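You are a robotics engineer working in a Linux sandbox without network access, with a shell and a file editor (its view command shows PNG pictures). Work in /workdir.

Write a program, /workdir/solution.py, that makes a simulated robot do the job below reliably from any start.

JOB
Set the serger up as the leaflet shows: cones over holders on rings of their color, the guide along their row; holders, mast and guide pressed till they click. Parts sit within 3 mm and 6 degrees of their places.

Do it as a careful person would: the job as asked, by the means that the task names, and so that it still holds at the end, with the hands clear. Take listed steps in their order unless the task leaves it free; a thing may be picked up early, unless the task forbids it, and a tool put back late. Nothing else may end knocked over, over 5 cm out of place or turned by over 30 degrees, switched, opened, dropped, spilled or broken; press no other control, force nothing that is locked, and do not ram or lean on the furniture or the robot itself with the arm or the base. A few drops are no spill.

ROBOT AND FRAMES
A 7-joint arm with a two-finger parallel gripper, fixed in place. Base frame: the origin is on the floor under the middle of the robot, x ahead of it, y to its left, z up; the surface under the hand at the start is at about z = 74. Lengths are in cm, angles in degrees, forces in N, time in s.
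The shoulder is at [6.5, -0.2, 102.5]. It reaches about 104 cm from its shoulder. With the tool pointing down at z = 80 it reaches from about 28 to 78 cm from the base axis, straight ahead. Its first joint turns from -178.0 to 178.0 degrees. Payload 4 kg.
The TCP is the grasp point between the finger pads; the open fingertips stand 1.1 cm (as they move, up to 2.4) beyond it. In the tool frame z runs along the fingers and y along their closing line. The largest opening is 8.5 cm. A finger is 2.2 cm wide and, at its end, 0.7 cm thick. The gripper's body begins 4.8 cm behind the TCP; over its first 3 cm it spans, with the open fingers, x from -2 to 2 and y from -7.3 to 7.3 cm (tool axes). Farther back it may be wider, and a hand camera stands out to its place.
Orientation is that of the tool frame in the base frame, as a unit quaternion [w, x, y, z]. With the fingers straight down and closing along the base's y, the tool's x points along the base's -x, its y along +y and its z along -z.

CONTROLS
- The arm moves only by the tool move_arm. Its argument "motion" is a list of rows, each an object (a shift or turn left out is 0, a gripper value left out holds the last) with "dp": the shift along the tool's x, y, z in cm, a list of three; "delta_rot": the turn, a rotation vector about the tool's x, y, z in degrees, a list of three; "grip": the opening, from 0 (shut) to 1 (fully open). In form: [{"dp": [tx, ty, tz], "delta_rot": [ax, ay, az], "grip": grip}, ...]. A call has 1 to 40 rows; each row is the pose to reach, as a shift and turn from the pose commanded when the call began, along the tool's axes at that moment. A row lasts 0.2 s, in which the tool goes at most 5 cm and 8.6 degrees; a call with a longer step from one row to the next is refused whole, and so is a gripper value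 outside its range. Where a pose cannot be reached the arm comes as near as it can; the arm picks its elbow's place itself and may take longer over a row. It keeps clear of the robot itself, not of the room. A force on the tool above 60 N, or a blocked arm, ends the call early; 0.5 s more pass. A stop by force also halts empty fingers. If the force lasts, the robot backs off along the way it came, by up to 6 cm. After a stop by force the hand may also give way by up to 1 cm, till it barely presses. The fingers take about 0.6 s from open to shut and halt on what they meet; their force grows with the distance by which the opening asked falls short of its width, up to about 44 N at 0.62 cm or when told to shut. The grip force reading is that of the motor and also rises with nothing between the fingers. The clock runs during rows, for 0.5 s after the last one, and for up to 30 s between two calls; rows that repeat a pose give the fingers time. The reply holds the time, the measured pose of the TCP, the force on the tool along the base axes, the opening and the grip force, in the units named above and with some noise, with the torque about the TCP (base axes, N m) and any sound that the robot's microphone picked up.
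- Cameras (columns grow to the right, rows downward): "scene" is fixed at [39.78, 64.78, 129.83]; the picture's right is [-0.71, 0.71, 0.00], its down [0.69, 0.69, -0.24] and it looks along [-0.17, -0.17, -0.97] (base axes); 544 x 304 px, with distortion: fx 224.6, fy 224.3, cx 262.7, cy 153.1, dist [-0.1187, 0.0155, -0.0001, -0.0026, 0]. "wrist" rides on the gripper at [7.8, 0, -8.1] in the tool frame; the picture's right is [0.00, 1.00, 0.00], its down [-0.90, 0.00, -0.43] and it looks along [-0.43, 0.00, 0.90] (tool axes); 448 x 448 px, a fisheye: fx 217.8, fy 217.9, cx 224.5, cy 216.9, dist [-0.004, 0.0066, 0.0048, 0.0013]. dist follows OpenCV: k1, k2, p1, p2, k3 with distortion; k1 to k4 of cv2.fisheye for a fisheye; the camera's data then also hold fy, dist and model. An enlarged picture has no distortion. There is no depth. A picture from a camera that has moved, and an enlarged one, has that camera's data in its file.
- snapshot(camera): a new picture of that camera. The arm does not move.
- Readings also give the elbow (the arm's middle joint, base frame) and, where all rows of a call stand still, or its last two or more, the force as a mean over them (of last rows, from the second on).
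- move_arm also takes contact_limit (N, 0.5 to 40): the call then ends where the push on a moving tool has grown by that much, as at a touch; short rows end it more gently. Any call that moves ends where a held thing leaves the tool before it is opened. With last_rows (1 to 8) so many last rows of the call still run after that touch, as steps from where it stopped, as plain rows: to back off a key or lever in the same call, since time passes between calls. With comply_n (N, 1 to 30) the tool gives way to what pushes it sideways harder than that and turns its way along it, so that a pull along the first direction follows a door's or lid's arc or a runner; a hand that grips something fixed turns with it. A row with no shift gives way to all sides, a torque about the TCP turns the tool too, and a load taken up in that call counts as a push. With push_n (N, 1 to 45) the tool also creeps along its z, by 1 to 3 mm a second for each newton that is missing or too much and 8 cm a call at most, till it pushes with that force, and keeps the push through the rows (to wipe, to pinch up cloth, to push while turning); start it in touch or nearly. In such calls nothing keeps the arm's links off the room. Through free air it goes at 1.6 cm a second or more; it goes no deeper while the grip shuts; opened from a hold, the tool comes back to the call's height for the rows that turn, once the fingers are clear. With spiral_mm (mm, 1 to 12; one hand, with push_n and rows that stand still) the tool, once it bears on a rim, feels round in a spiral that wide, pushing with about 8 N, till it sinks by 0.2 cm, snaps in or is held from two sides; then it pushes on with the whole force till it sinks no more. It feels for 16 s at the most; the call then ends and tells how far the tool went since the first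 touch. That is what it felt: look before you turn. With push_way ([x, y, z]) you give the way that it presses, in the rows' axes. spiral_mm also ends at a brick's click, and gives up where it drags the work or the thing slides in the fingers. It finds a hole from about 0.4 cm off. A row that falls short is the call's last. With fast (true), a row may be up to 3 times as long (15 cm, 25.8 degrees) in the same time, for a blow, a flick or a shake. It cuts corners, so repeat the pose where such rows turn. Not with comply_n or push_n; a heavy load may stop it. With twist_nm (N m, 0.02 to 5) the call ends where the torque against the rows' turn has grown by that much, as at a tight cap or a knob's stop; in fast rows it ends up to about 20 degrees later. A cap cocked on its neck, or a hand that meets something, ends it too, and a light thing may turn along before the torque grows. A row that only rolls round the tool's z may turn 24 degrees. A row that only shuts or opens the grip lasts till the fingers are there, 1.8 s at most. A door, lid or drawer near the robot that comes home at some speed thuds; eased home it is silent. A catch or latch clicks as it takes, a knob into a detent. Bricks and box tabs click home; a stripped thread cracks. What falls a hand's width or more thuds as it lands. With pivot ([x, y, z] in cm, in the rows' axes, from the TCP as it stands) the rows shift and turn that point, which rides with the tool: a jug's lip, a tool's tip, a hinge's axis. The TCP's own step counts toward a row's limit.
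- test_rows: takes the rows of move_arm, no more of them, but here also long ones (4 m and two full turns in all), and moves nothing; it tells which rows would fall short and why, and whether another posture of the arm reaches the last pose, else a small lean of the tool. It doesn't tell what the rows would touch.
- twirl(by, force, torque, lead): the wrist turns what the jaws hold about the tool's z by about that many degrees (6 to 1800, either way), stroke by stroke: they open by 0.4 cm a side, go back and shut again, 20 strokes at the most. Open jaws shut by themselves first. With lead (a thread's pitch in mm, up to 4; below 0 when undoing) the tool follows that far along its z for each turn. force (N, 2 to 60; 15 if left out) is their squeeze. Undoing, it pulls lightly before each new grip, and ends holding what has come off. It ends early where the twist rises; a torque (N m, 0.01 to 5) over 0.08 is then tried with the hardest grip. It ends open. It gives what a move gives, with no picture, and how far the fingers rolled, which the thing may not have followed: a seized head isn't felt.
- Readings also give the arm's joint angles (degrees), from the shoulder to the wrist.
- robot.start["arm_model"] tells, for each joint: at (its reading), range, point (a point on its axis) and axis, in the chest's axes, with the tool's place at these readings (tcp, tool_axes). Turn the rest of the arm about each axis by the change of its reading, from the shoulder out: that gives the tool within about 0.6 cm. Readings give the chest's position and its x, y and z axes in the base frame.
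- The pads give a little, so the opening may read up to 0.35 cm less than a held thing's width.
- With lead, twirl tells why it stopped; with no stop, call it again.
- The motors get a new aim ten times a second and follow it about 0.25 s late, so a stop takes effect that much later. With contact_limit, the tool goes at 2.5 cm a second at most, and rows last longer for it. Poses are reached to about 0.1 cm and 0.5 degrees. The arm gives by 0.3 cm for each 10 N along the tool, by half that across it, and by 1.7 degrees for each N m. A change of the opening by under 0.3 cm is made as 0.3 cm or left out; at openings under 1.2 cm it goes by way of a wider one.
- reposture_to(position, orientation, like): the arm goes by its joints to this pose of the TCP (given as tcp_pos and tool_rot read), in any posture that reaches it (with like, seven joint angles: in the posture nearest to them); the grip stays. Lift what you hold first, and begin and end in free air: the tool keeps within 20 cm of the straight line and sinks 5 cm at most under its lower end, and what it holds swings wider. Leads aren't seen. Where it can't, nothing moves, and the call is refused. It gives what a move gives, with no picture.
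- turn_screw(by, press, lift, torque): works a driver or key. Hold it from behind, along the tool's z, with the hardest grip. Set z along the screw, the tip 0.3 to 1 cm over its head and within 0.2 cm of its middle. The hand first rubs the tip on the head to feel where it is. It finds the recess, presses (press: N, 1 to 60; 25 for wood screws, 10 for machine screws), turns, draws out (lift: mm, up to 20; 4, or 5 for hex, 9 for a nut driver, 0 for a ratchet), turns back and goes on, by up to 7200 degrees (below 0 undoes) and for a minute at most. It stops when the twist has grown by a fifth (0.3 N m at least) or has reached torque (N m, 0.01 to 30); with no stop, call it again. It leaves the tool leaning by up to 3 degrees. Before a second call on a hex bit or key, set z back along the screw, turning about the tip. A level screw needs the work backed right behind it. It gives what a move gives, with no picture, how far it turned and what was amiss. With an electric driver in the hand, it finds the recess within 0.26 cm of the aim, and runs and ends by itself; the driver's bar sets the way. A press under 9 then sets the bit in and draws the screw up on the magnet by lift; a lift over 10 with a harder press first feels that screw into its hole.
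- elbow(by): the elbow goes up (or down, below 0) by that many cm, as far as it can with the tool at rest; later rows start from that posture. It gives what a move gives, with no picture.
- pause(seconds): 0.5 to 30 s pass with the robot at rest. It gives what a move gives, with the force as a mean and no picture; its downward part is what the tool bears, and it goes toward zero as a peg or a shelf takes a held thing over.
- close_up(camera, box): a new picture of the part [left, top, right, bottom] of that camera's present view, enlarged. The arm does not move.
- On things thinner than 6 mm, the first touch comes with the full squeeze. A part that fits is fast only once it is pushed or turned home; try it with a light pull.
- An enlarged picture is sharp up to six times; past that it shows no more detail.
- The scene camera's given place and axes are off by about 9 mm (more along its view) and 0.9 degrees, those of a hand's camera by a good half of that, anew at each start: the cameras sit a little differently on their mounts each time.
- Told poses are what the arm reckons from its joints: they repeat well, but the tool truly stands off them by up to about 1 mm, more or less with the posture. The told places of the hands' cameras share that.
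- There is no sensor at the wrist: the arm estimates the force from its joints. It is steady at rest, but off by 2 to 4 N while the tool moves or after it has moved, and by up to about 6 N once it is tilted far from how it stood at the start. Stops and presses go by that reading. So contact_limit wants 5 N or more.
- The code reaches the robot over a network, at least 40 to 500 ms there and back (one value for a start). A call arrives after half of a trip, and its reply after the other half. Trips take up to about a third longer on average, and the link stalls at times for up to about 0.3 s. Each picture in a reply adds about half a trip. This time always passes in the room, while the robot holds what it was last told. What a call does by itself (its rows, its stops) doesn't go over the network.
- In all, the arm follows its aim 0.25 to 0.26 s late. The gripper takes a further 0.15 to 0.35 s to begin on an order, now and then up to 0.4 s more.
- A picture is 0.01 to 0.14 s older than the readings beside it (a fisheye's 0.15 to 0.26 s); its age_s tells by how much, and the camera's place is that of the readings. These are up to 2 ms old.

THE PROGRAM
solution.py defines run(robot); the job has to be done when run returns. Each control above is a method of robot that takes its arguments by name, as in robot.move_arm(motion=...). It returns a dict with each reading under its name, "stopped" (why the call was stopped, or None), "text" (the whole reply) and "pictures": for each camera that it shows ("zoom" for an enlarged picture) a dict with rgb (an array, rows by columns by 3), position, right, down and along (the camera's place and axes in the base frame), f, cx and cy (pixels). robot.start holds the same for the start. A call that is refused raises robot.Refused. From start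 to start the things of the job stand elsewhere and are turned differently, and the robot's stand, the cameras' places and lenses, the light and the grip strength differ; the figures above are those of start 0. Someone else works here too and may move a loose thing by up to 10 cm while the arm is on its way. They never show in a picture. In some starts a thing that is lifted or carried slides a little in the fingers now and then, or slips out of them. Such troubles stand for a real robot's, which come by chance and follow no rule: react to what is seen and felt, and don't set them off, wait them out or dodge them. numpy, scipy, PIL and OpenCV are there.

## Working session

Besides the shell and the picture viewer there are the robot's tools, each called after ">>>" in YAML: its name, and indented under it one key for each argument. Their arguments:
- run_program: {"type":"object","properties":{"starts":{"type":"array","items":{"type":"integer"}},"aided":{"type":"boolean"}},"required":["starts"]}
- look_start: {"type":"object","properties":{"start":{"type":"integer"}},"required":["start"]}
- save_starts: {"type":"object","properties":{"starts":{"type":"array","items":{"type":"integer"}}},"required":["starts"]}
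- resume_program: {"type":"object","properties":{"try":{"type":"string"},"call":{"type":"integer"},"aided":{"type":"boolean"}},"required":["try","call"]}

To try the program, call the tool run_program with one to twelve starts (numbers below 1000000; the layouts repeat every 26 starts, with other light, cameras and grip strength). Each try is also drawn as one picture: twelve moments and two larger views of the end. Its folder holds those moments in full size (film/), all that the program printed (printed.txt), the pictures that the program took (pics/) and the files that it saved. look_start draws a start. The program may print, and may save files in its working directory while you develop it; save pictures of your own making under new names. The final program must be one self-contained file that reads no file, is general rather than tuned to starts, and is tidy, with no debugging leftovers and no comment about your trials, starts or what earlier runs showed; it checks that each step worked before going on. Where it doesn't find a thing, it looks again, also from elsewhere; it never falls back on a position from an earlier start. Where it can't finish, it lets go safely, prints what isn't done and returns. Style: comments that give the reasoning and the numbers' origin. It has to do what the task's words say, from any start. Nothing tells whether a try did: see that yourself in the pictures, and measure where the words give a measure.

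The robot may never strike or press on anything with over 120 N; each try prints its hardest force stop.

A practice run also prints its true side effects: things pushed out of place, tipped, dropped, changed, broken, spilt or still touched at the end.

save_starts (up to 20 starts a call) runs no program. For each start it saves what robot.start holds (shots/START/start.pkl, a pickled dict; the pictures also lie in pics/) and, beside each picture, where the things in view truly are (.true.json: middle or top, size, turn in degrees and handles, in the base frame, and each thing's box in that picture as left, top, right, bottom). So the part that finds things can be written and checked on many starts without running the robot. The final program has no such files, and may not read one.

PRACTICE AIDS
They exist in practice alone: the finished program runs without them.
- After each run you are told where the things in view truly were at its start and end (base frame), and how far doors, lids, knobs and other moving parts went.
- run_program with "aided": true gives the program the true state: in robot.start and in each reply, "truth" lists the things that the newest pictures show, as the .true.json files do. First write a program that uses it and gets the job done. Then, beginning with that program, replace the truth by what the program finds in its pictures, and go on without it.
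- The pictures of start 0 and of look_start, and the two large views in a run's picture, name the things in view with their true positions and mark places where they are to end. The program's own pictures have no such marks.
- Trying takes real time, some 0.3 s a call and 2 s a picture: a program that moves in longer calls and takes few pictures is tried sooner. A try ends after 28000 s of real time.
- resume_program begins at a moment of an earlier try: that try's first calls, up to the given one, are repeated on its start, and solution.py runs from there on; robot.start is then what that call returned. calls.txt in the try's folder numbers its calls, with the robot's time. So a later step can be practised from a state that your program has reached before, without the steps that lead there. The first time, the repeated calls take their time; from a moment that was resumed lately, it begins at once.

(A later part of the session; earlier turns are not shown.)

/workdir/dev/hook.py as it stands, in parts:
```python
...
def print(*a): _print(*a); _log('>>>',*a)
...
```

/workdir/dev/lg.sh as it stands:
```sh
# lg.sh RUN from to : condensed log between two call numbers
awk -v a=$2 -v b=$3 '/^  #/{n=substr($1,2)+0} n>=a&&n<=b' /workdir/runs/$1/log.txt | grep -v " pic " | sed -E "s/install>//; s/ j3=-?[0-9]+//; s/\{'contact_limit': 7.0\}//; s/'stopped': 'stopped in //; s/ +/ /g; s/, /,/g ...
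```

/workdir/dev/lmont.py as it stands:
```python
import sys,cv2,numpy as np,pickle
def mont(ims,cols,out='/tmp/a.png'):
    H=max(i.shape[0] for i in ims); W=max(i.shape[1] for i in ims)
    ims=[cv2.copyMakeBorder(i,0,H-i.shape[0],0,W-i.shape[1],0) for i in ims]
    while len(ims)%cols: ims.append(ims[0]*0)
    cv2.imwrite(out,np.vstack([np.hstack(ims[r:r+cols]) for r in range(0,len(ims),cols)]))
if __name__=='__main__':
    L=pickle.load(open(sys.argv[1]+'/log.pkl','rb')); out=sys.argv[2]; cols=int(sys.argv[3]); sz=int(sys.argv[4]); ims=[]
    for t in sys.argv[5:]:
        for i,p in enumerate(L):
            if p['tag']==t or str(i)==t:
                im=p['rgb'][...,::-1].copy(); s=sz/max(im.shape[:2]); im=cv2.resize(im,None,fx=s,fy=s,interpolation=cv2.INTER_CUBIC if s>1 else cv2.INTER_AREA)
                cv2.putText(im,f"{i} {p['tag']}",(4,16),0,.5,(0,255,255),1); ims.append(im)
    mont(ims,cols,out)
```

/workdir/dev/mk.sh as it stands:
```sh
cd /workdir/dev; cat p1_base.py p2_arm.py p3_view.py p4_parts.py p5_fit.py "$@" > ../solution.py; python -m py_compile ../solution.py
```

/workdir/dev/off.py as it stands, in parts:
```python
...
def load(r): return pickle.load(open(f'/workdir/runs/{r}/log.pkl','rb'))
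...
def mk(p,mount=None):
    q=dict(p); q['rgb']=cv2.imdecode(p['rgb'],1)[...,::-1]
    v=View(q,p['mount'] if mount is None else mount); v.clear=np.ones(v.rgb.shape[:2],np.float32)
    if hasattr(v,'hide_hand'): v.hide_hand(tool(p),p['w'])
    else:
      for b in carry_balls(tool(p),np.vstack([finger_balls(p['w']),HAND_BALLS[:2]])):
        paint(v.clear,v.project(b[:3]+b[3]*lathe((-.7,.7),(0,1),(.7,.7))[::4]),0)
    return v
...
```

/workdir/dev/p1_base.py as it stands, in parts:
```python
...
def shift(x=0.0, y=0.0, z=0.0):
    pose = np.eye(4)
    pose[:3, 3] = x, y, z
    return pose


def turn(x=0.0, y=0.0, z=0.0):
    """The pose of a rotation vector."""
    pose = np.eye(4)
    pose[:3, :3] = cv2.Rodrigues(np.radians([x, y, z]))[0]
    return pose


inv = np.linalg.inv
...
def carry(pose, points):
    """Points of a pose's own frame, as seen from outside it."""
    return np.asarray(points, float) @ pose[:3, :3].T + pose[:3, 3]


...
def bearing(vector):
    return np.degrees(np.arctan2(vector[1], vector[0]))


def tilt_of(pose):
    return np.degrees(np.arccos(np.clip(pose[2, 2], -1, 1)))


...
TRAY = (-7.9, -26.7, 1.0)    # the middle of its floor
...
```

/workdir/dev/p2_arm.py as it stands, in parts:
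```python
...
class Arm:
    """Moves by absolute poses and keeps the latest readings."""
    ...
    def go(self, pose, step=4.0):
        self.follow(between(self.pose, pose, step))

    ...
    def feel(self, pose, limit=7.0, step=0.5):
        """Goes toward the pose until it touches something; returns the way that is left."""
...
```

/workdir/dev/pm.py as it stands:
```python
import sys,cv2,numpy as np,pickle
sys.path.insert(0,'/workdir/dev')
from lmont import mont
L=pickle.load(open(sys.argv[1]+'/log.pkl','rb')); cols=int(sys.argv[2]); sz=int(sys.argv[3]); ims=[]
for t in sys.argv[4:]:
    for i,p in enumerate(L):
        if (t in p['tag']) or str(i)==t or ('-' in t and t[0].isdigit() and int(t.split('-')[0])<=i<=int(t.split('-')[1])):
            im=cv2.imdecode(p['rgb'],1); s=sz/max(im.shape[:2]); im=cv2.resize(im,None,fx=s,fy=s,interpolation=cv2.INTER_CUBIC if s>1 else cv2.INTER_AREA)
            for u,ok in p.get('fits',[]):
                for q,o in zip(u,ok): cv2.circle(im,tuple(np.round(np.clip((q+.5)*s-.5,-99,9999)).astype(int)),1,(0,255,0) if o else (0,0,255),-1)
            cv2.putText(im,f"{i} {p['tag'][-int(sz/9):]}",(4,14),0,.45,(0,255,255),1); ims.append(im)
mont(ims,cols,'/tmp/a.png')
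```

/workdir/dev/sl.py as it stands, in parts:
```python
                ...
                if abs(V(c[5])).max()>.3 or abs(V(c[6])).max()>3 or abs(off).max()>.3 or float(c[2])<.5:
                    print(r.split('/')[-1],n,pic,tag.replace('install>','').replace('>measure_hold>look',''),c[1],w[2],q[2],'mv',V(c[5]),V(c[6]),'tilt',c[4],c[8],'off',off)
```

>>> run_program:
  starts: [23,24,25,46,47,48]
  aided: true

```text
start 23: the program ran to its end; ended at 710 s after 441 calls; force stops 0; side effects: none; picture: runs/023_start23/film.png
truly, at the start (base frame, cm): serger cone middle [35.8, 40.2, 79.6], turned -111.0 degrees; serger cone middle [50.0, 33.5, 79.6], turned -125.0 degrees; serger cone middle [38.4, 9.8, 79.6], turned 15.0 degrees; serger cone middle [48.1, 19.5, 79.6], turned 166.0 degrees; trim catcher middle [54.4, -51.8, 76.5], turned 147.0 degrees; cone holder middle [47.3, 8.4, 76.0], turned -180.0 degrees; cone holder middle [69.6, -1.4, 76.0], turned 29.0 degrees; cone holder middle [54.5, 4.5, 76.0], turned -74.0 degrees; cone holder middle [58.9, 14.3, 76.0], turned 90.0 degrees; thread mast middle [69.3, 15.1, 87.0], turned -105.0 degrees; thread guide middle [43.3, -48.5, 75.2], turned 91.0 degrees; mast block middle [69.3, 15.1, 75.7], turned -105.0 degrees
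truly, at the end (base frame, cm): serger cone middle [39.9, -3.9, 82.8], turned -171.0 degrees; serger cone middle [47.5, -3.9, 82.8], turned -154.0 degrees; serger cone middle [55.0, -4.0, 82.8], turned 45.0 degrees; serger cone middle [62.6, -3.9, 82.8], turned -150.0 degrees; trim catcher middle [43.3, -30.6, 77.5], turned -178.0 degrees; thread mast middle [51.3, -8.7, 89.8], turned -30.0 degrees; thread guide middle [51.3, -8.7, 101.5], turned 0.0 degrees
holder: it slipped out of the fingers
blue cone: it slipped out of the fingers
The serger is set up.

start 24: the program ran to its end; ended at 629 s after 444 calls; force stops 0; side effects: none; picture: runs/023_start24/film.png
truly, at the start (base frame, cm): serger cone middle [58.1, 8.8, 79.6], turned -144.0 degrees; serger cone middle [68.3, 12.8, 79.6], turned -4.0 degrees; serger cone middle [82.0, -2.9, 79.6], turned -140.0 degrees; serger cone middle [77.3, 6.6, 79.6], turned -7.0 degrees; trim catcher middle [24.6, -58.0, 76.5], turned -150.0 degrees; cone holder middle [54.2, 0.4, 76.0], turned -173.0 degrees; cone holder middle [42.1, -4.8, 76.0], turned 107.0 degrees; cone holder middle [62.7, -6.4, 76.0], turned -88.0 degrees; cone holder middle [75.1, -20.9, 76.0], turned -4.0 degrees; thread mast middle [88.5, -10.5, 87.0], turned -133.0 degrees; thread guide middle [35.5, -50.2, 75.2], turned -68.0 degrees
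truly, at the end (base frame, cm): serger cone middle [46.6, -9.9, 82.8], turned -174.0 degrees; serger cone middle [52.0, -15.3, 82.8], turned 11.0 degrees; serger cone middle [57.4, -20.6, 82.8], turned 145.0 degrees; serger cone middle [62.6, -26.0, 82.8], turned -78.0 degrees; trim catcher middle [30.1, -31.2, 77.5], turned 136.0 degrees; thread mast middle [51.3, -21.2, 89.8], turned 121.0 degrees; thread guide middle [51.3, -21.2, 101.5], turned -44.0 degrees
red cone: it slipped out of the fingers
The serger is set up.

start 25: the program ran to its end; ended at 805 s after 475 calls; force stops 0; side effects: none; picture: runs/023_start25/film.png
truly, at the start (base frame, cm): serger cone middle [36.4, 40.5, 79.6], turned 64.0 degrees; serger cone middle [56.5, 47.7, 79.6], turned -56.0 degrees; serger cone middle [56.7, 25.6, 79.6], turned 177.0 degrees; serger cone middle [41.4, 24.8, 79.6], turned 68.0 degrees; trim catcher middle [57.9, -38.9, 76.5], turned -115.0 degrees; cone holder middle [46.5, 34.3, 76.0], turned -41.0 degrees; cone holder middle [50.9, 15.1, 76.0], turned -47.0 degrees; cone holder middle [33.8, 6.9, 76.0], turned 76.0 degrees; cone holder middle [66.7, 15.4, 76.0], turned -175.0 degrees; thread mast middle [68.1, 35.4, 87.0], turned -72.0 degrees; thread guide middle [48.7, -27.6, 75.2], turned 14.0 degrees
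truly, at the end (base frame, cm): serger cone middle [40.0, 5.9, 82.8], turned 19.0 degrees; serger cone middle [47.5, 6.0, 82.8], turned -101.0 degrees; serger cone middle [55.1, 6.0, 82.8], turned -168.0 degrees; serger cone middle [62.7, 6.0, 82.8], turned 112.0 degrees; trim catcher middle [43.5, -20.8, 77.5], turned 0.0 degrees; thread mast middle [51.3, 1.3, 89.8], turned -177.0 degrees; thread guide middle [51.3, 1.3, 101.5], turned -180.0 degrees
holder: things are no longer where they were
blue cone: it slipped out of the fingers
trim catcher: it does not sit true
The serger is set up.

start 46: the program ran to its end; ended at 707 s after 382 calls; force stops 0; side effects: none; picture: runs/023_start46/film.png
truly, at the start (base frame, cm): serger cone middle [23.2, 65.0, 79.6], turned -15.0 degrees; serger cone middle [21.9, 47.1, 79.6], turned -39.0 degrees; serger cone middle [40.2, 42.2, 79.6], turned -154.0 degrees; serger cone middle [12.9, 51.6, 79.6], turned 39.0 degrees; trim catcher middle [68.5, -7.5, 76.5], turned -111.0 degrees; cone holder middle [38.2, 14.3, 76.0], turned -32.0 degrees; cone holder middle [31.5, 35.6, 76.0], turned -57.0 degrees; cone holder middle [25.0, 28.8, 76.0], turned 15.0 degrees; cone holder middle [45.9, 52.7, 76.0], turned -155.0 degrees; thread mast middle [35.8, 56.8, 87.0], turned -27.0 degrees
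truly, at the end (base frame, cm): serger cone middle [38.2, 25.4, 82.8], turned -45.0 degrees; serger cone middle [43.5, 30.8, 82.8], turned -68.0 degrees; serger cone middle [48.7, 36.1, 82.8], turned -109.0 degrees; serger cone middle [54.2, 41.6, 82.8], turned 54.0 degrees; trim catcher middle [59.5, 8.9, 77.5], turned -136.0 degrees; thread mast middle [49.5, 30.1, 89.8], turned 45.0 degrees; thread guide middle [49.5, 30.1, 101.5], turned 45.0 degrees
The serger is set up.

start 47: the program ran to its end; ended at 730 s after 518 calls; force stops 0; side effects: none; picture: runs/023_start47/film.png
truly, at the start (base frame, cm): serger cone middle [63.6, -17.9, 79.6], turned -150.0 degrees; serger cone middle [54.4, 4.7, 79.6], turned 9.0 degrees; serger cone middle [41.2, -14.5, 79.6], turned 44.0 degrees; serger cone middle [72.4, -12.1, 79.6], turned -76.0 degrees; trim catcher middle [6.4, -66.1, 76.5], turned 109.0 degrees; cone holder middle [56.7, -45.1, 76.0], turned 151.0 degrees; cone holder middle [27.5, -20.4, 76.0], turned -121.0 degrees; cone holder middle [42.6, -24.7, 76.0], turned -150.0 degrees; cone holder middle [57.3, -28.0, 76.0], turned -135.0 degrees; thread mast middle [69.2, -27.4, 87.0], turned -127.0 degrees; thread guide middle [12.1, -55.9, 75.2], turned 140.0 degrees
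truly, at the end (base frame, cm): serger cone middle [32.4, -24.0, 82.8], turned 165.0 degrees; serger cone middle [37.8, -29.4, 82.8], turned -39.0 degrees; serger cone middle [43.3, -34.8, 82.8], turned 59.0 degrees; serger cone middle [48.5, -40.2, 82.8], turned -61.0 degrees; trim catcher middle [16.0, -45.2, 77.5], turned 135.0 degrees; thread mast middle [37.2, -35.4, 89.8], turned -60.0 degrees; thread guide middle [37.2, -35.4, 101.5], turned 134.0 degrees
holder: it slipped out of the fingers
trim catcher: it does not sit true
trim catcher: it does not sit true
trim catcher: it does not sit true
The serger is set up.

start 48: the program ran to its end; ended at 837 s after 599 calls; force stops 0; side effects: none; picture: runs/023_start48/film.png
truly, at the start (base frame, cm): serger cone middle [49.5, 35.2, 79.6], turned -158.0 degrees; serger cone middle [48.2, 62.9, 79.6], turned 152.0 degrees; serger cone middle [70.0, 29.6, 79.6], turned -44.0 degrees; serger cone middle [37.1, 30.6, 79.6], turned -151.0 degrees; trim catcher middle [69.2, -24.9, 76.5], turned 30.0 degrees; cone holder middle [58.8, 43.0, 76.0], turned -140.0 degrees; cone holder middle [46.6, 47.2, 76.0], turned -70.0 degrees; cone holder middle [58.5, 27.2, 76.0], turned -79.0 degrees; cone holder middle [70.9, 39.8, 76.0], turned 22.0 degrees; thread mast middle [64.2, 53.9, 87.0], turned -85.0 degrees; thread guide middle [60.8, -12.5, 75.2], turned -3.0 degrees
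truly, at the end (base frame, cm): serger cone middle [45.0, 20.9, 82.8], turned -173.0 degrees; serger cone middle [52.5, 21.0, 82.8], turned 93.0 degrees; serger cone middle [60.1, 21.1, 82.8], turned -104.0 degrees; serger cone middle [67.7, 21.0, 82.8], turned 178.0 degrees; trim catcher middle [48.4, -5.6, 77.5], turned -178.0 degrees; thread mast middle [56.3, 16.3, 89.8], turned 165.0 degrees; thread guide middle [56.3, 16.3, 101.5], turned -180.0 degrees
blue cone: things are no longer where they were
mast: it does not sit true
trim catcher: it does not sit true
trim catcher: it does not sit true
trim catcher: it does not sit true
trim catcher: it does not sit true
trim catcher: it does not sit true
The serger is set up.
```

```bash
cd /workdir; for r in runs/023*; do echo == $r; grep -E "^     miss" $r/log.txt | uniq | tr -s ' ' | tr '\n' ';'; echo; done
```

```text
== runs/023_start23
 miss holder [-0. 0.02 0.02] 0.7; miss holder [-0.07 -0.01 -0.06] 0.3; miss holder [-0.03 0.01 -0. ] 0.4; miss holder [-0.02 0.01 -0.01] 0.5; miss cone [-0.13 -0.03 -0. ] 0.1; miss cone [-0.04 0.08 -0.04] 0.1; miss cone [-0.13 0.02 -0.09] 0.1; miss cone [-0.02 0.08 -0. ] 0.1; miss mast [-0.02 0.07 0.16] 0.5; miss guide [ 0.02 -0. 0.18] 0.2; miss trim catcher [ 0.05 -0.1 -0.03] 1.4;
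== runs/023_start24
 miss holder [-0.03 0.03 -0.01] 0.6; miss holder [-0.02 0.01 -0.14] 0.5; miss holder [-0.03 0.02 -0.03] 0.5; miss holder [-0.05 -0.02 -0.09] 0.4; miss cone [ 0.01 -0.11 -0.04] 0.2; miss cone [ 0.04 0.05 -0.15] 0.2; miss cone [-0.01 -0.06 -0.09] 0.2; miss cone [-0.02 -0.09 -0.12] 0.2; miss mast [ 0.1 0.01 -0.06] 0.3; miss guide [ 0.01 -0.02 0.15] 1.0; miss trim catcher [ 0.16 -0.12 -0.06] 0.4;
== runs/023_start25
 miss holder [-0.05 -0. -0.08] 0.3; miss holder [-0.03 0. -0.14] 0.4; miss holder [-0.05 0.01 -0.02] 0.7; miss holder [-0.01 -0.04 -0.03] 0.5; miss cone [-0.08 -0.04 -0.08] 0.1; miss cone [-0.02 -0.03 -0.06] 0.1; miss cone [ 0.1 -0.05 -0.06] 0.1; miss cone [-0.06 -0.04 -0.08] 0.1; miss mast [-0.01 -0.01 0.19] 0.3; miss guide [0.1 0.03 0.14] 0.4; miss trim catcher [ 0.1 0.45 -0.06] 1.0; miss trim catcher [ 0.08 0.27 -0.02] 0.4;
== runs/023_start46
 miss holder [-0.01 0. -0.03] 0.6; miss holder [-0.02 -0.03 -0.08] 0.6; miss holder [-0.02 -0.03 -0.06] 0.4; miss holder [-0.02 -0.06 -0.03] 0.6; miss cone [-0.04 0.12 -0.01] 0.2; miss cone [-0.12 0.07 -0.02] 0.2; miss cone [ 0.01 0.07 -0.06] 0.2; miss cone [ 0.06 -0.01 -0.02] 0.1; miss mast [0.04 0. 0. ] 0.2; miss guide [-0.02 -0.02 0.21] 0.3; miss trim catcher [ 0.09 -0.06 0.03] 0.8;
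== runs/023_start47
 miss holder [-0.08 -0.02 -0.17] 0.3; miss holder [-0.02 0.07 -0.03] 0.3; miss holder [-0.04 0.01 -0.06] 0.3; miss holder [-0.03 0.02 -0.08] 0.3; miss cone [-0.1 -0.08 -0.1 ] 0.1; miss cone [ 0.02 -0.07 -0.08] 0.1; miss cone [-0.02 -0.04 -0.08] 0.1; miss cone [-0.02 -0.1 0.01] 0.1; miss mast [-0.05 0.06 0.06] 0.4; miss guide [ 0. -0.01 0.19] 0.6; miss trim catcher [-0.05 0.41 -0.03] 0.8; miss trim catcher [-0.12 0.41 -0.03] 1.0; miss trim catcher [0.04 0.35 0.03] 0.5; miss trim catcher [-0.12 0.25 0.01] 0.2;
== runs/023_start48
 miss holder [ 0.02 -0.07 -0.03] 0.2; miss holder [-0.04 -0.05 -0.13] 0.4; miss holder [-0.06 -0.04 -0.07] 0.7; miss holder [-0.06 -0.01 -0.14] 0.2; miss cone [-0.09 0.03 -0.05] 0.4; miss cone [ 0.03 0.03 -0.13] 0.1; miss cone [ 0.11 -0.13 -0.12] 0.1; miss cone [ 0.02 -0.02 -0.1 ] 0.1; miss mast [ 0.51 0.22 -0.85] 1.3; miss mast [ 0.06 0.05 -0.19] 0.2; miss guide [-0.03 -0.02 0.16] 0.3; miss trim catcher [-0.21 0.35 -0.09] 1.4; miss trim catcher [-0.04 0.38 -0.09] 1.2; miss trim catcher [-0.36 0.11 0.13] 1.7; miss trim catcher [ 0.04 0.36 -0.11] 0.9; miss trim catcher [-0.34 0.13 0.15] 1.4; miss trim catcher [-0.02 0.2 -0.11] 1.4;
```

```bash
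cd /workdir; grep -nE ">>>" runs/023_start48/log.txt; n=$(grep -n "mast: it does not" runs/023_start48/log.txt | cut -d: -f1); sed -n "$((n-42)),$((n+40))p" runs/023_start48/log.txt | sed -E "s/install>//; s/ j3=-?[0-9]+//; s/\{'contact_limit': 7.0\}//; s/ +/ /g; s/, /,/g" | cut -c1-170
```

```text
266:>>> blue cone: things are no longer where they were
520:>>> mast: it does not sit true
672:>>> trim catcher: it does not sit true
720:>>> trim catcher: it does not sit true
772:>>> trim catcher: it does not sit true
829:>>> trim catcher: it does not sit true
877:>>> trim catcher: it does not sit true
928:>>> The serger is set up.
 #319 451s pick>settle p[64.07,53.84,96.26] a[35.8,30.0,0.4] F[-0.1,2.5,2.8] w3.16 f0 
 #320 452s pick>settle p[64.07,53.84,96.29] a[35.8,30.0,0.4] F[-0.2,2.4,2.6] w3.16 f0 
 #321 454s pick>grip p[63.97,53.82,96.31] a[35.8,30.0,0.4] F[-0.3,2.8,2.4] w1.48 f39 
 #322 455s pick>go p[63.93,53.86,102.35] a[35.8,30.0,0.4] F[1.0,3.5,0.6] w1.48 f38 
 #323 pic 125 pick>measure_hold>look
 #324 pic 126 pick>measure_hold>look
 fit mast 0.56 at [ 8.05 32.78 6.84] tilt 0.2 moved [-0.06 -0.03 -0.03] [ 0.2 -0.2 -0. ] truth off [0.02 0.16 0.04] tilt 0
 fit mast 0.58 at [ 8.06 32.79 6.37] tilt 0.1 moved [-0.28 -0.02 0.38] [ 0.2 0. -0. ] truth off [-0.01 0.15 -0.43] tilt 0
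 fit mast 0.59 at [ 8.57 33.11 5.9 ] tilt 2.0 moved [0.01 0.02 1.08] [ 0. 2. -0.] truth off [ 0.16 0.24 -0.9 ] tilt 0
 #325 461s seat>carry_over p[56.19,16.93,114.36] a[-74.6,30.3,0.5] F[0.1,1.0,1.2] w1.48 f39 
 #326 462s seat>carry_over p[56.35,16.89,105.25] a[-74.5,29.9,0.3] F[1.1,0.4,1.4] w1.48 f38 
 #327 pic 127 seat>carry_over>measure_hold>look
 #328 pic 128 seat>carry_over>measure_hold>look
 fit mast 0.56 at [ 0.08 -4.49 9.72] tilt 0.5 moved [-0.11 -0.09 -0.04] [ 0.1 -0.2 -0. ] truth off [-0.03 0.04 -0.08] tilt 0
 fit mast 0.58 at [ 0.07 -4.51 9.2 ] tilt 0.2 moved [-0.35 -0.08 0.42] [ 0.1 0.1 -0. ] truth off [-0.04 0.07 -0.6 ] tilt 0
 fit mast 0.59 at [ 0.17 -5.18 8.69] tilt 2.0 moved [-0.03 0. 1.19] [-0.2 2.2 -0. ] truth off [-0.02 -0.14 -1.11] tilt 0
 #329 pic 129 seat>measure_seat>look
 fit socket 0.82 at [-0.15 -4.72 3.6 ] tilt 0.0 moved [-0.15 -0.02 0. ] [0. 0. 0.] 
 #330 464s seat>enter>go p[56.18,16.86,102.25] a[-74.5,30.4,0.3] F[2.2,-0.1,0.6] w1.48 f39 
 #331 465s seat>enter>settle p[56.19,16.85,102.28] a[-74.6,30.4,0.3] F[2.1,-0.1,0.8] w1.48 f39 
 #332 466s seat>enter>settle p[56.08,16.83,102.32] a[-74.6,30.4,0.3] F[1.9,-0.1,0.9] w1.48 f39 
 #333 468s seat>enter>feel p[56.05,16.86,100.77] a[-74.6,30.5,0.4] F[0.7,-0.7,1.4] w1.48 f39 
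 #334 pic 130 seat>enter>measure_hold>look
 #335 pic 131 seat>enter>measure_hold>look
 fit mast 0.58 at [-0.17 -4.77 5.25] tilt 0.2 moved [0.04 0.03 0.01] [-0.1 0. -0. ] truth off [-0. -0.02 -0.05] tilt 1
 fit mast 0.63 at [-0.01 -5.36 4.44] tilt 2.3 moved [0.16 0.02 1.02] [-0. 2.1 0. ] truth off [ 0.04 -0.18 -0.87] tilt 1
 fit mast 0.65 at [-0.01 -5.36 4.42] tilt 2.3 moved [0.15 0.02 1.04] [-0. 2.1 -0. ] truth off [ 0.04 -0.18 -0.89] tilt 1
 #336 470s seat>lower>feel p[56.09,16.85,99.72] a[-74.5,30.4,0.3] F[0.8,1.4,-1.1] w1.48 f39 
 #337 473s seat>press>push p[56.14,16.79,99.17] a[-74.6,30.3,0.3] F[0.1,0.0,17.1] w1.48 f38 {'push_n': 18} 
 #338 475s seat>press>push p[56.17,16.7,99.06] a[-74.7,30.6,0.3] F[-0.9,-3.4,30.0] w1.48 f39 {'push_n': 30} {'heard': 'snap'}
 #339 477s seat>press>push p[56.15,16.7,99.06] a[-74.7,30.5,0.2] F[4.8,-3.2,1.4] w1.48 f38 {'push_n': 2} 
 #340 pic 132 seat>measure_hold>look
 #341 pic 133 seat>measure_hold>look
 fit mast 0.64 at [-0.07 -5.3 2.7 ] tilt 1.6 moved [-0.22 0.06 -0.12] [-0.2 -0.6 0. ] truth off [-0.02 -0.04 -0.91] tilt 0
 fit mast 0.64 at [-0.08 -5.3 2.72] tilt 1.6 moved [-0.22 0.07 -0.13] [-0.3 -0.7 0. ] truth off [-0.03 -0.04 -0.89] tilt 0
 fit mast 0.64 at [-0.09 -5.3 2.72] tilt 1.6 moved [-0.22 0.07 -0.14] [-0.3 -0.7 0. ] truth off [-0.03 -0.04 -0.89] tilt 0
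 #342 479s seat>let_go>grip p[56.08,16.79,99.04] a[-74.5,30.5,0.2] F[0.5,0.1,2.1] w2.76 f0 
 #343 480s seat>let_go>go p[56.01,16.82,108.06] a[-74.7,30.5,0.2] F[0.1,1.5,0.0] w2.76 f0 
 #344 pic 134 seat>_c>check>inspect>look
 fit mast 0.65 at [-0.07 -5.27 2.75] tilt 1.3 moved [0. 0.03 0.05] [ 0.3 0.1 -0. ] truth off [ 0. -0.07 -0.85] tilt 0
 miss mast [ 0.51 0.22 -0.85] 1.3
 miss mast [ 0.51 0.22 -0.85] 1.3
>>> mast: it does not sit true
 #345 482s free_the_hand>let_go>grip p[56.01,16.82,108.07] a[-74.7,30.6,0.2] F[-0.1,1.5,0.0] w4.04 f0 
 #346 484s free_the_hand>let_go>go p[52.26,15.49,117.08] a[-74.7,30.6,0.2] F[-0.5,0.2,1.0] w4.04 f0 
 #347 488s search>scan>hover p[46.89,13.29,111.01] a[17.9,14.8,-0.1] F[-1.3,1.9,1.2] w4.04 f0 
 #348 490s search>scan>hover>grip p[46.89,13.29,111.01] a[17.9,14.8,-0.1] F[-1.2,1.8,1.2] w8.52 f0 
 #349 pic 135 search>scan>overview>look
 #350 492s pick>grip p[46.89,13.29,111.01] a[17.9,14.8,-0.1] F[-1.2,1.8,0.9] w3.16 f0 
 #351 496s pick p[56.29,16.44,110.18] a[105.4,-1.2,0.1] F[-0.7,0.1,0.0] w3.16 f0 
 #352 pic 136 pick>overview>look
 #353 pic 137 pick>inspect_loose>inspect>look
 fit mast 0.53 at [ 0.04 -5.53 2.75] tilt 1.3 moved [ 0.11 -0.26 0. ] [-0. -0. -0.] truth off [ 0.11 -0.33 -0.85] tilt 0
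 #354 499s pick>feel p[56.32,16.23,105.11] a[104.8,-1.3,0.2] F[-1.5,2.4,1.6] w3.16 f0 
 #355 pic 138 pick>overview>look
 #356 pic 139 pick>inspect_loose>inspect>look
 fit mast 0.59 at [ 0.02 -5.68 2.75] tilt 1.3 moved [-0.02 -0.14 0. ] [-0. -0. -0.] truth off [ 0.09 -0.47 -0.85] tilt 0
 #357 503s pick>feel p[56.4,16.03,97.89] a[105.3,-1.3,0.2] F[-0.1,-0.5,2.5] w3.16 f0 
 #358 504s pick>grip p[56.38,16.02,97.91] a[105.2,-1.3,0.2] F[-0.9,-0.7,3.2] w1.48 f39 
 #359 506s pick>go p[56.38,16.0,104.0] a[105.3,-1.4,0.1] F[1.0,1.7,0.9] w1.48 f39 {'heard': 'pop'}
 #360 pic 140 pick>measure_hold>look
 #361 pic 141 pick>measure_hold>look
 fit mast 0.57 at [-0.1 -5.14 8.83] tilt 0.1 moved [ 0.6 0. -0.01] [0. 1.3 0. ] truth off [ 0.12 -0.19 -0.87] tilt 0
 fit mast 0.76 at [-0.25 -4.68 9.59] tilt 0.4 moved [ 1.07 -0.03 -0.78] [0.2 1.2 0. ] truth off [ 0. 0.3 -0.11] tilt 0
 fit mast 0.75 at [-0.26 -4.68 9.6 ] tilt 0.4 moved [ 1.07 -0.03 -0.78] [ 0.2 1.2 -0. ] truth off [ 0. 0.3 -0.1] tilt 0
 #362 510s seat>carry_over p[56.54,15.87,103.99] a[105.4,-0.9,-0.3] F[-0.4,0.0,-0.8] w1.48 f39 
 #363 pic 142 seat>carry_over>measure_hold>look
 #364 pic 143 seat>carry_over>measure_hold>look
 fit mast 0.73 at [ 0.03 -4.71 9.59] tilt 0.1 moved [-0.09 0.01 0. ] [-0.1 -0.2 -0. ] truth off [-0.08 0.29 -0.11] tilt 0
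 fit mast 0.73 at [ 0.04 -4.71 9.58] tilt 0.2 moved [-0.1 0.02 0.01] [-0.1 -0.2 -0. ] truth off [-0.08 0.29 -0.12] tilt 0
 fit mast 0.73 at [ 0.04 -4.71 9.58] tilt 0.2 moved [-0.1 0.02 0.01] [-0.1 -0.2 0. ] truth off [-0.08 0.29 -0.12] tilt 0
 #365 pic 144 seat>measure_seat>look
 fit socket 0.79 at [-0.12 -4.7 3.6 ] tilt 0.0 moved [-0.12 0. 0. ] [0. 0. 0.] 
 #366 512s seat>enter>go p[56.41,15.94,101.18] a[105.9,-1.0,-0.2] F[-0.1,0.3,0.7] w1.48 f39 
 #367 514s seat>enter>feel p[56.42,15.93,99.71] a[105.9,-1.0,-0.0] F[-0.3,0.8,0.9] w1.48 f39 
 #368 pic 145 seat>enter>measure_hold>look
 #369 pic 146 seat>enter>measure_hold>look
 fit mast 0.66 at [-0.1 -4.62 5.31] tilt 0.2 moved [ 0.05 0.09 -0. ] [-0.2 0.1 -0. ] truth off [-0.01 0.26 -0.09] tilt 0
 fit mast 0.66 at [-0.1 -4.61 5.31] tilt 0.2 moved [ 0.05 0.1 -0.01] [-0.3 0.2 -0. ] truth off [-0.01 0.26 -0.09] tilt 0
 fit mast 0.66 at [-0.1 -4.61 5.3 ] tilt 0.3 moved [ 0.05 0.1 -0. ] [-0.3 0.2 -0. ] truth off [-0.01 0.26 -0.1 ] tilt 0
 #370 517s seat>lower>feel p[56.45,15.93,98.04] a[105.9,-0.9,-0.1] F[-0.4,1.8,5.7] w1.48 f39 
 #371 519s seat>press>push p[56.49,15.91,98.02] a[105.8,-0.8,-0.2] F[-2.4,0.1,17.8] w1.48 f39 {'push_n': 18} 
 #372 521s seat>press>push p[56.4,16.0,97.9] a[106.0,-0.7,-0.4] F[-6.5,0.6,29.6] w1.48 f38 {'push_n': 30} {'heard': 'snap'}
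```

```bash
cd /workdir; cat > dev/ct.py <<'E'
from off import *
import glob
for r in sorted(sum([glob.glob(f'/workdir/runs/{a}*') for a in sys.argv[1:]],[])):
    try: L=load(r.split('/')[-1])
    except Exception: continue
    last={}
    cones=None;mast=None;guide=None
    out=[]
    for i,p in enumerate(L):
        T=p['truth'] or []
        c=[t for t in T if t['name']=='serger cone']
        if len(c)==4 and all(abs(t['centre'][2]-82.8)<.2 for t in c): cones=np.array([t['centre'] for t in c])
        for t in T:
            if t['name']=='thread mast' and abs(t['centre'][2]-89.8)<.2: mast=np.array(t['centre'])
        for a in p.get('args',[]):
            if a[0]=='tray' and cones is not None and mast is not None:
                yaw=bearing(p['serger'][:,0]); S=shift(*mast[:2],74)@turn(z=yaw)@shift(0,4.7,0)
                t=[t for t in T if t['name']=='trim catcher']
                cf=[b for q in L[i-2:i] for b in q.get('args',[]) if b[0]=='trim catcher'][-1]
                print(r[-11:],i,'check' if 'check' in p['tag'] else 'over ','tray fit',carry(inv(S),a[4][:3,3])[:2]-TRAY[:2],'%.2f'%a[5],'| true',carry(inv(S),t[0]['centre'])[:2]-TRAY[:2] if t and 'check' in p['tag'] else '', 'fit foot',carry(inv(S),cf[4][:3,3])-TRAY,'%.2f tilt %.1f'%(cf[5],tilt_of(cf[4])),'eye',carry(inv(S),mk(p).eye).round(0)-np.round(TRAY))
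E
cd dev; python ct.py 023; python - <<'E'
import pickle
L=pickle.load(open('/workdir/runs/023_start48/log.pkl','rb'))
print([t for t in L[-1]['truth']][:3])
E
```

```text
023_start23 166 over  tray fit [-0.03 -0.19] 0.73 | true  fit foot [-0.01  0.15  3.62] 0.71 tilt 2.4 eye [ -4. -10.  15.]
023_start23 170 check tray fit [-0.03 -0.21] 0.63 | true [-0.02  0.07] fit foot [-0.07 -0.11 -0.03] 0.84 tilt 0.3 eye [ -4. -10.  20.]
023_start24 172 over  tray fit [0.11 0.01] 0.72 | true  fit foot [-0.09  0.16  4.66] 0.66 tilt 0.6 eye [-5. -9. 17.]
023_start24 176 check tray fit [0.08 0.09] 0.68 | true [ 0.05 -0.09] fit foot [ 0.24 -0.02 -0.06] 0.86 tilt 0.4 eye [-5. -9. 21.]
023_start25 177 over  tray fit [-0.17 -0.13] 0.69 | true  fit foot [0.19 0.04 4.54] 0.68 tilt 0.0 eye [ -5. -10.  15.]
023_start25 181 check tray fit [-0.16  0.19] 0.73 | true [-0.27 -0.07] fit foot [-0.27 -0.26 -0.06] 0.85 tilt 0.1 eye [ -5. -10.  20.]
023_start25 189 over  tray fit [0.1  0.01] 0.00 | true  fit foot [0.19 0.01 4.73] 0.74 tilt 0.8 eye [ 6.  1. 21.]
023_start25 193 check tray fit [0.18 0.2 ] 0.49 | true [ 0.03 -0.07] fit foot [ 0.1  -0.07 -0.02] 0.75 tilt 0.3 eye [ 5.  1. 25.]
023_start46 153 over  tray fit [-0.12  0.03] 0.90 | true  fit foot [-0.2  -0.01  4.77] 0.87 tilt 1.8 eye [ 1. -2. 20.]
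023_start46 157 check tray fit [-0.11 -0.01] 0.54 | true [-0.02 -0.06] fit foot [-0.02 -0.07  0.03] 0.82 tilt 0.1 eye [ 1. -2. 24.]
023_start47 166 over  tray fit [-0.12  0.04] 0.74 | true  fit foot [-0.07  0.06  4.71] 0.73 tilt 0.7 eye [ -4. -10.  14.]
023_start47 170 check tray fit [-0.16  0.34] 0.73 | true [-0.22 -0.04] fit foot [-0.11 -0.08 -0.03] 0.85 tilt 0.1 eye [ -4. -10.  18.]
023_start47 178 over  tray fit [-0.1   0.04] 0.73 | true  fit foot [-0.08  0.05  4.69] 0.76 tilt 0.6 eye [ -4. -10.  14.]
023_start47 182 check tray fit [-0.18  0.33] 0.69 | true [-0.08 -0.04] fit foot [-0.06 -0.07 -0.03] 0.85 tilt 0.1 eye [ -4. -10.  18.]
023_start47 190 over  tray fit [-0.05  0.03] 0.00 | true  fit foot [-0.03  0.05  4.74] 0.75 tilt 0.7 eye [ 5.  1. 21.]
023_start47 194 check tray fit [-0.17  0.29] 0.62 | true [-0.15 -0.11] fit foot [-0.21 -0.06  0.03] 0.74 tilt 0.5 eye [ 5.  1. 24.]
023_start47 202 over  tray fit [-0.14  0.04] 0.75 | true  fit foot [-0.12  0.09  4.66] 0.80 tilt 0.8 eye [ -4. -10.  14.]
023_start47 206 check tray fit [-0.22  0.29] 0.71 | true [-0.22  0.1 ] fit foot [-0.1   0.04  0.01] 0.83 tilt 0.1 eye [ -5. -10.  18.]
023_start48 172 over  tray fit [-0.3   0.09] 0.70 | true  fit foot [0.11 0.22 4.81] 0.70 tilt 0.5 eye [ -5. -10.  15.]
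023_start48 176 check tray fit [-0.32  0.39] 0.73 | true [-0.06 -0.04] fit foot [-0.11  0.03 -0.09] 0.81 tilt 0.7 eye [ -5. -10.  19.]
023_start48 184 over  tray fit [-0.29  0.08] 0.72 | true  fit foot [0.15 0.36 4.55] 0.72 tilt 1.3 eye [ -5. -10.  15.]
023_start48 188 check tray fit [-0.31  0.39] 0.73 | true [-0.26 -0.04] fit foot [-0.27  0.01 -0.09] 0.82 tilt 0.2 eye [ -5. -10.  19.]
023_start48 196 over  tray fit [0.1  0.22] 0.00 | true  fit foot [-0.03  0.22  4.76] 0.80 tilt 1.4 eye [-5.  2. 21.]
023_start48 200 check tray fit [-0.15  0.28] 0.63 | true [-0.06 -0.04] fit foot [0.21 0.17 0.13] 0.82 tilt 1.7 eye [-4.  2. 25.]
023_start48 208 over  tray fit [-0.25  0.03] 0.61 | true  fit foot [0.07 0.19 4.69] 0.67 tilt 0.4 eye [  5. -10.  16.]
023_start48 212 check tray fit [-0.19  0.37] 0.72 | true [-0.16  0.06] fit foot [-0.23  0.01 -0.11] 0.81 tilt 0.3 eye [  4. -10.  20.]
023_start48 220 over  tray fit [0.1  0.22] 0.00 | true  fit foot [-0.05  0.24  4.84] 0.77 tilt 1.7 eye [-5.  2. 21.]
023_start48 224 check tray fit [-0.14  0.3 ] 0.63 | true [-0.06 -0.04] fit foot [0.21 0.17 0.15] 0.80 tilt 1.4 eye [-4.  2. 25.]
023_start48 232 over  tray fit [-0.25  0.01] 0.61 | true  fit foot [-0.01  0.37  4.56] 0.73 tilt 1.3 eye [  5. -10.  15.]
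023_start48 236 check tray fit [-0.22  0.33] 0.73 | true [-0.16  0.16] fit foot [-0.2   0.13 -0.11] 0.87 tilt 0.2 eye [  5. -10.  19.]
[{'name': 'serger cone', 'centre': [45.0, 20.9, 82.8], 'size': [6.4, 6.1, 11.2], 'yaw': -173.0, 'tilt': 0, 'foot_top_z': [77.2, 88.4]}, {'name': 'serger cone', 'centre': [52.5, 21.0, 82.8], 'size': [6.4, 6.1, 11.2], 'yaw': 93.0, 'tilt': 0, 'foot_top_z': [77.2, 88.4]}, {'name': 'serger cone', 'centre': [60.1, 21.1, 82.8], 'size': [6.4, 6.1, 11.2], 'yaw': -104.0, 'tilt': 0, 'foot_top_z': [77.2, 88.4]}]
```

```bash
cd /workdir; tail -22 runs/023_start48/log.txt | cut -c1-160; tail -14 runs/023_start48/calls.txt | cut -c1-100; python dev/pm.py runs/023_start48 3 500 172 176 196 200 208 212
```

```text
  #589 823s install>seat>enter>go p[53.26, -6.26, 82.09] a[-89.8, -19.6, -4.0] F[-0.4, 3.3, 1.3] w0.28 f34 j3=41  
  #590 825s install>seat>enter>feel p[53.25, -6.26, 80.55] a[-89.8, -19.6, -4.0] F[0.3, 0.8, 1.1] w0.28 f33 j3=40 {'contact_limit': 7.0} 
  #591 pic 233 install>seat>enter>measure_hold>look
     fit trim catcher 0.77 at [ -8.17 -26.95   1.3 ] tilt 0.2 moved [ 0.   -0.08 -0.02] [-0.2  0.1  0.1] truth off [ 0.   -0.19  0.01] tilt 1
     fit trim catcher 0.76 at [ -8.18 -26.98   1.3 ] tilt 0.4 moved [ 0.03 -0.07 -0.03] [-0.   0.5  0.4] truth off [-0.01 -0.2   0.  ] tilt 1
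     fit trim catcher 0.77 at [ -8.18 -26.98   1.31] tilt 0.4 moved [ 0.03 -0.07 -0.04] [-0.   0.4  0.4] truth off [-0.01 -0.2   0.01] tilt 1
  #592 826s install>seat>lower>feel p[53.3, -6.26, 80.33] a[-89.9, -20.0, -4.0] F[-2.7, 1.2, 6.8] w0.28 f34 j3=40 {'contact_limit': 7.0} 
  #593 pic 234 install>seat>measure_hold>look
     fit trim catcher 0.73 at [ -8.14 -26.95   1.08] tilt 0.4 moved [ 0.04  0.01 -0.  ] [-0.   0.  -0.1] truth off [ 0.04 -0.2  -0.02] tilt 1
     fit trim catcher 0.66 at [ -8.12 -26.98   1.08] tilt 0.3 moved [ 0.07 -0.   -0.02] [-0.   0.2 -0. ] truth off [ 0.06 -0.22 -0.02] tilt 1
     fit trim catcher 0.67 at [ -8.11 -26.99   1.09] tilt 0.3 moved [ 0.07 -0.01 -0.03] [-0.   0.2 -0. ] truth off [ 0.07 -0.23 -0.01] tilt 1
  #594 828s install>seat>let_go>grip p[53.3, -6.25, 80.33] a[-89.7, -20.0, -4.0] F[-1.5, 1.9, 1.5] w1.6 f0 j3=40  
  #595 830s install>seat>let_go>go p[53.33, -6.16, 89.02] a[-89.7, -19.3, -3.8] F[-0.9, 1.5, 0.3] w1.6 f0 j3=43  
  #596 pic 235 install>seat>_c>check>inspect>look
     fit trim catcher 0.87 at [ -8.2  -26.8    0.89] tilt 0.2 moved [-0.07  0.15 -0.18] [-0.2 -0.1  1.3] truth off [-0.03 -0.04 -0.1 ] tilt 0
  #597 pic 236 install>seat>_c>check>measure_seat>look
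     fit tray 0.73 at [ -8.22 -26.6    1.  ] tilt 0.0 moved [0.03 0.32 0.  ] [ 0.  0. -0.] 
     miss trim catcher [-0.02  0.2  -0.11] 1.4
  #598 835s hover p[60.14, -21.12, 110.92] a[-21.7, 14.6, 0.2] F[-1.7, 0.8, 0.9] w1.6 f0 j3=37  
  #599 837s hover>grip p[60.14, -21.11, 110.9] a[-21.6, 14.6, 0.1] F[-1.7, 0.8, 1.0] w8.52 f0 j3=37  
>>> The serger is set up.
cpu 66
586 821.0 s move_arm
587 821.1 s close_up
588 821.4 s close_up
589 822.9 s move_arm
590 825.1 s move_arm
591 825.2 s close_up
592 826.4 s move_arm
593 826.5 s close_up
594 828.4 s move_arm
595 830.2 s move_arm
596 830.3 s close_up
597 830.6 s close_up
598 835.3 s move_arm
599 837.1 s move_arm
```

View /tmp/a.png

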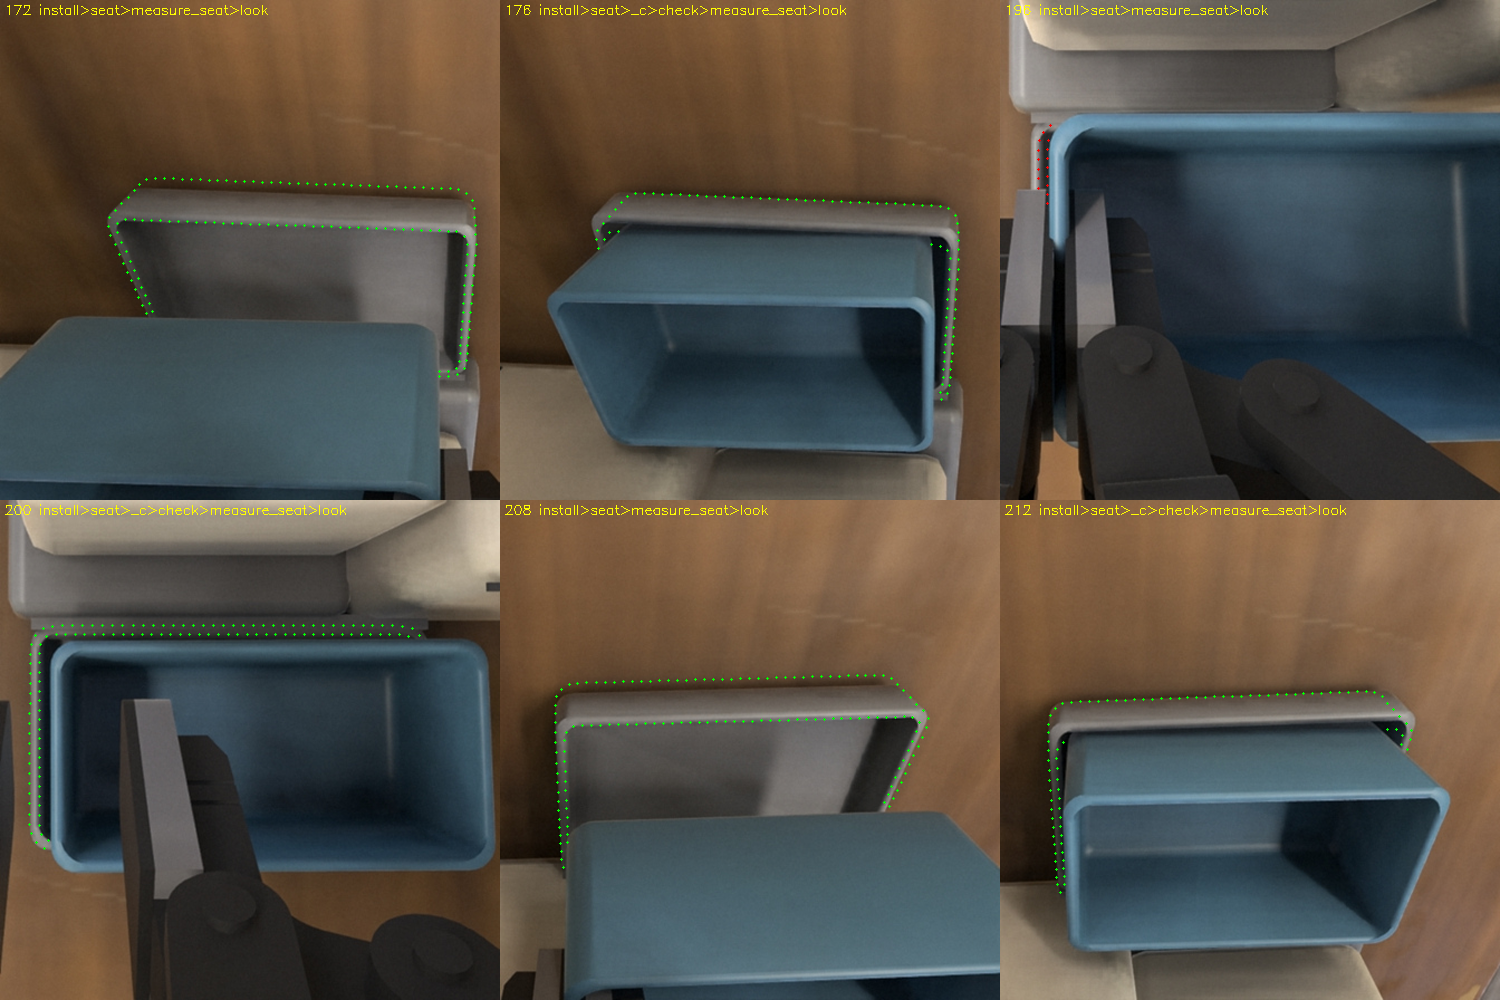

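```bash
cd /workdir; cat > dev/x4.py <<'E'

def run(robot):
    arm=Arm(robot); p0=arm.pose.copy()
    for d in ((0,0),(1,0),(-1,0),(0,0),(0,1),(0,-1)):
        arm.feel(shift(d[0]*.8,d[1]*.8,0.35)@p0,limit=5,step=.1)
        r=robot.snapshot(camera='wrist')
        print(d,arm.pose[:3,3],arm.force,[(t['centre'],t['yaw'],t['tilt']) for t in r['truth'] if 'catcher' in t['name']])
        arm.go(shift(z=.35)@p0,step=.3)
E
sh dev/mk.sh x4.py
```

```text
(no output)
```

>>> resume_program:
  try: "023_start48"
  call: 592
  aided: true

```text
start 48: the program ran to its end; ended at 844 s after 18 calls; force stops 0; side effects: sg catcher is still touched; picture: runs/024_start48/film.png
truly, at the start (base frame, cm): serger cone middle [49.5, 35.2, 79.6], turned -158.0 degrees; serger cone middle [48.2, 62.9, 79.6], turned 152.0 degrees; serger cone middle [70.0, 29.6, 79.6], turned -44.0 degrees; serger cone middle [37.1, 30.6, 79.6], turned -151.0 degrees; trim catcher middle [69.2, -24.9, 76.5], turned 30.0 degrees; cone holder middle [58.8, 43.0, 76.0], turned -140.0 degrees; cone holder middle [46.6, 47.2, 76.0], turned -70.0 degrees; cone holder middle [58.5, 27.2, 76.0], turned -79.0 degrees; cone holder middle [70.9, 39.8, 76.0], turned 22.0 degrees; thread mast middle [64.2, 53.9, 87.0], turned -85.0 degrees; thread guide middle [60.8, -12.5, 75.2], turned -3.0 degrees
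truly, at the end (base frame, cm): serger cone middle [45.0, 20.9, 82.8], turned -173.0 degrees; serger cone middle [52.5, 21.0, 82.8], turned 93.0 degrees; serger cone middle [60.1, 21.1, 82.8], turned -104.0 degrees; serger cone middle [67.7, 21.0, 82.8], turned 178.0 degrees; trim catcher middle [48.4, -5.7, 77.9], turned -178.0 degrees; thread mast middle [56.3, 16.3, 89.8], turned 165.0 degrees; thread guide middle [56.3, 16.3, 101.5], turned -180.0 degrees
(0, 0) [53.3  -6.22 80.33] [-1.6  1.9  1.6] [([48.4, -5.6, 77.6], -178.0, 1)]
(1, 0) [53.48 -6.26 80.69] [-2.7  1.4 -0.1] [([48.6, -5.6, 78.0], -179.0, 2)]
(-1, 0) [52.99 -6.26 80.72] [-0.5  3.6  0.7] [([48.1, -5.6, 78.0], -179.0, 1)]
(0, 0) [53.21 -6.21 80.68] [-1.3  3.6  0.1] [([48.3, -5.6, 77.9], -178.0, 1)]
(0, 1) [53.3  -6.16 80.67] [-2.   1.2  1.3] [([48.4, -5.5, 77.9], -179.0, 1)]
(0, -1) [53.3  -6.68 80.66] [-2.8  5.3 -0.1] [([48.4, -5.9, 78.0], -179.0, 1)]
```

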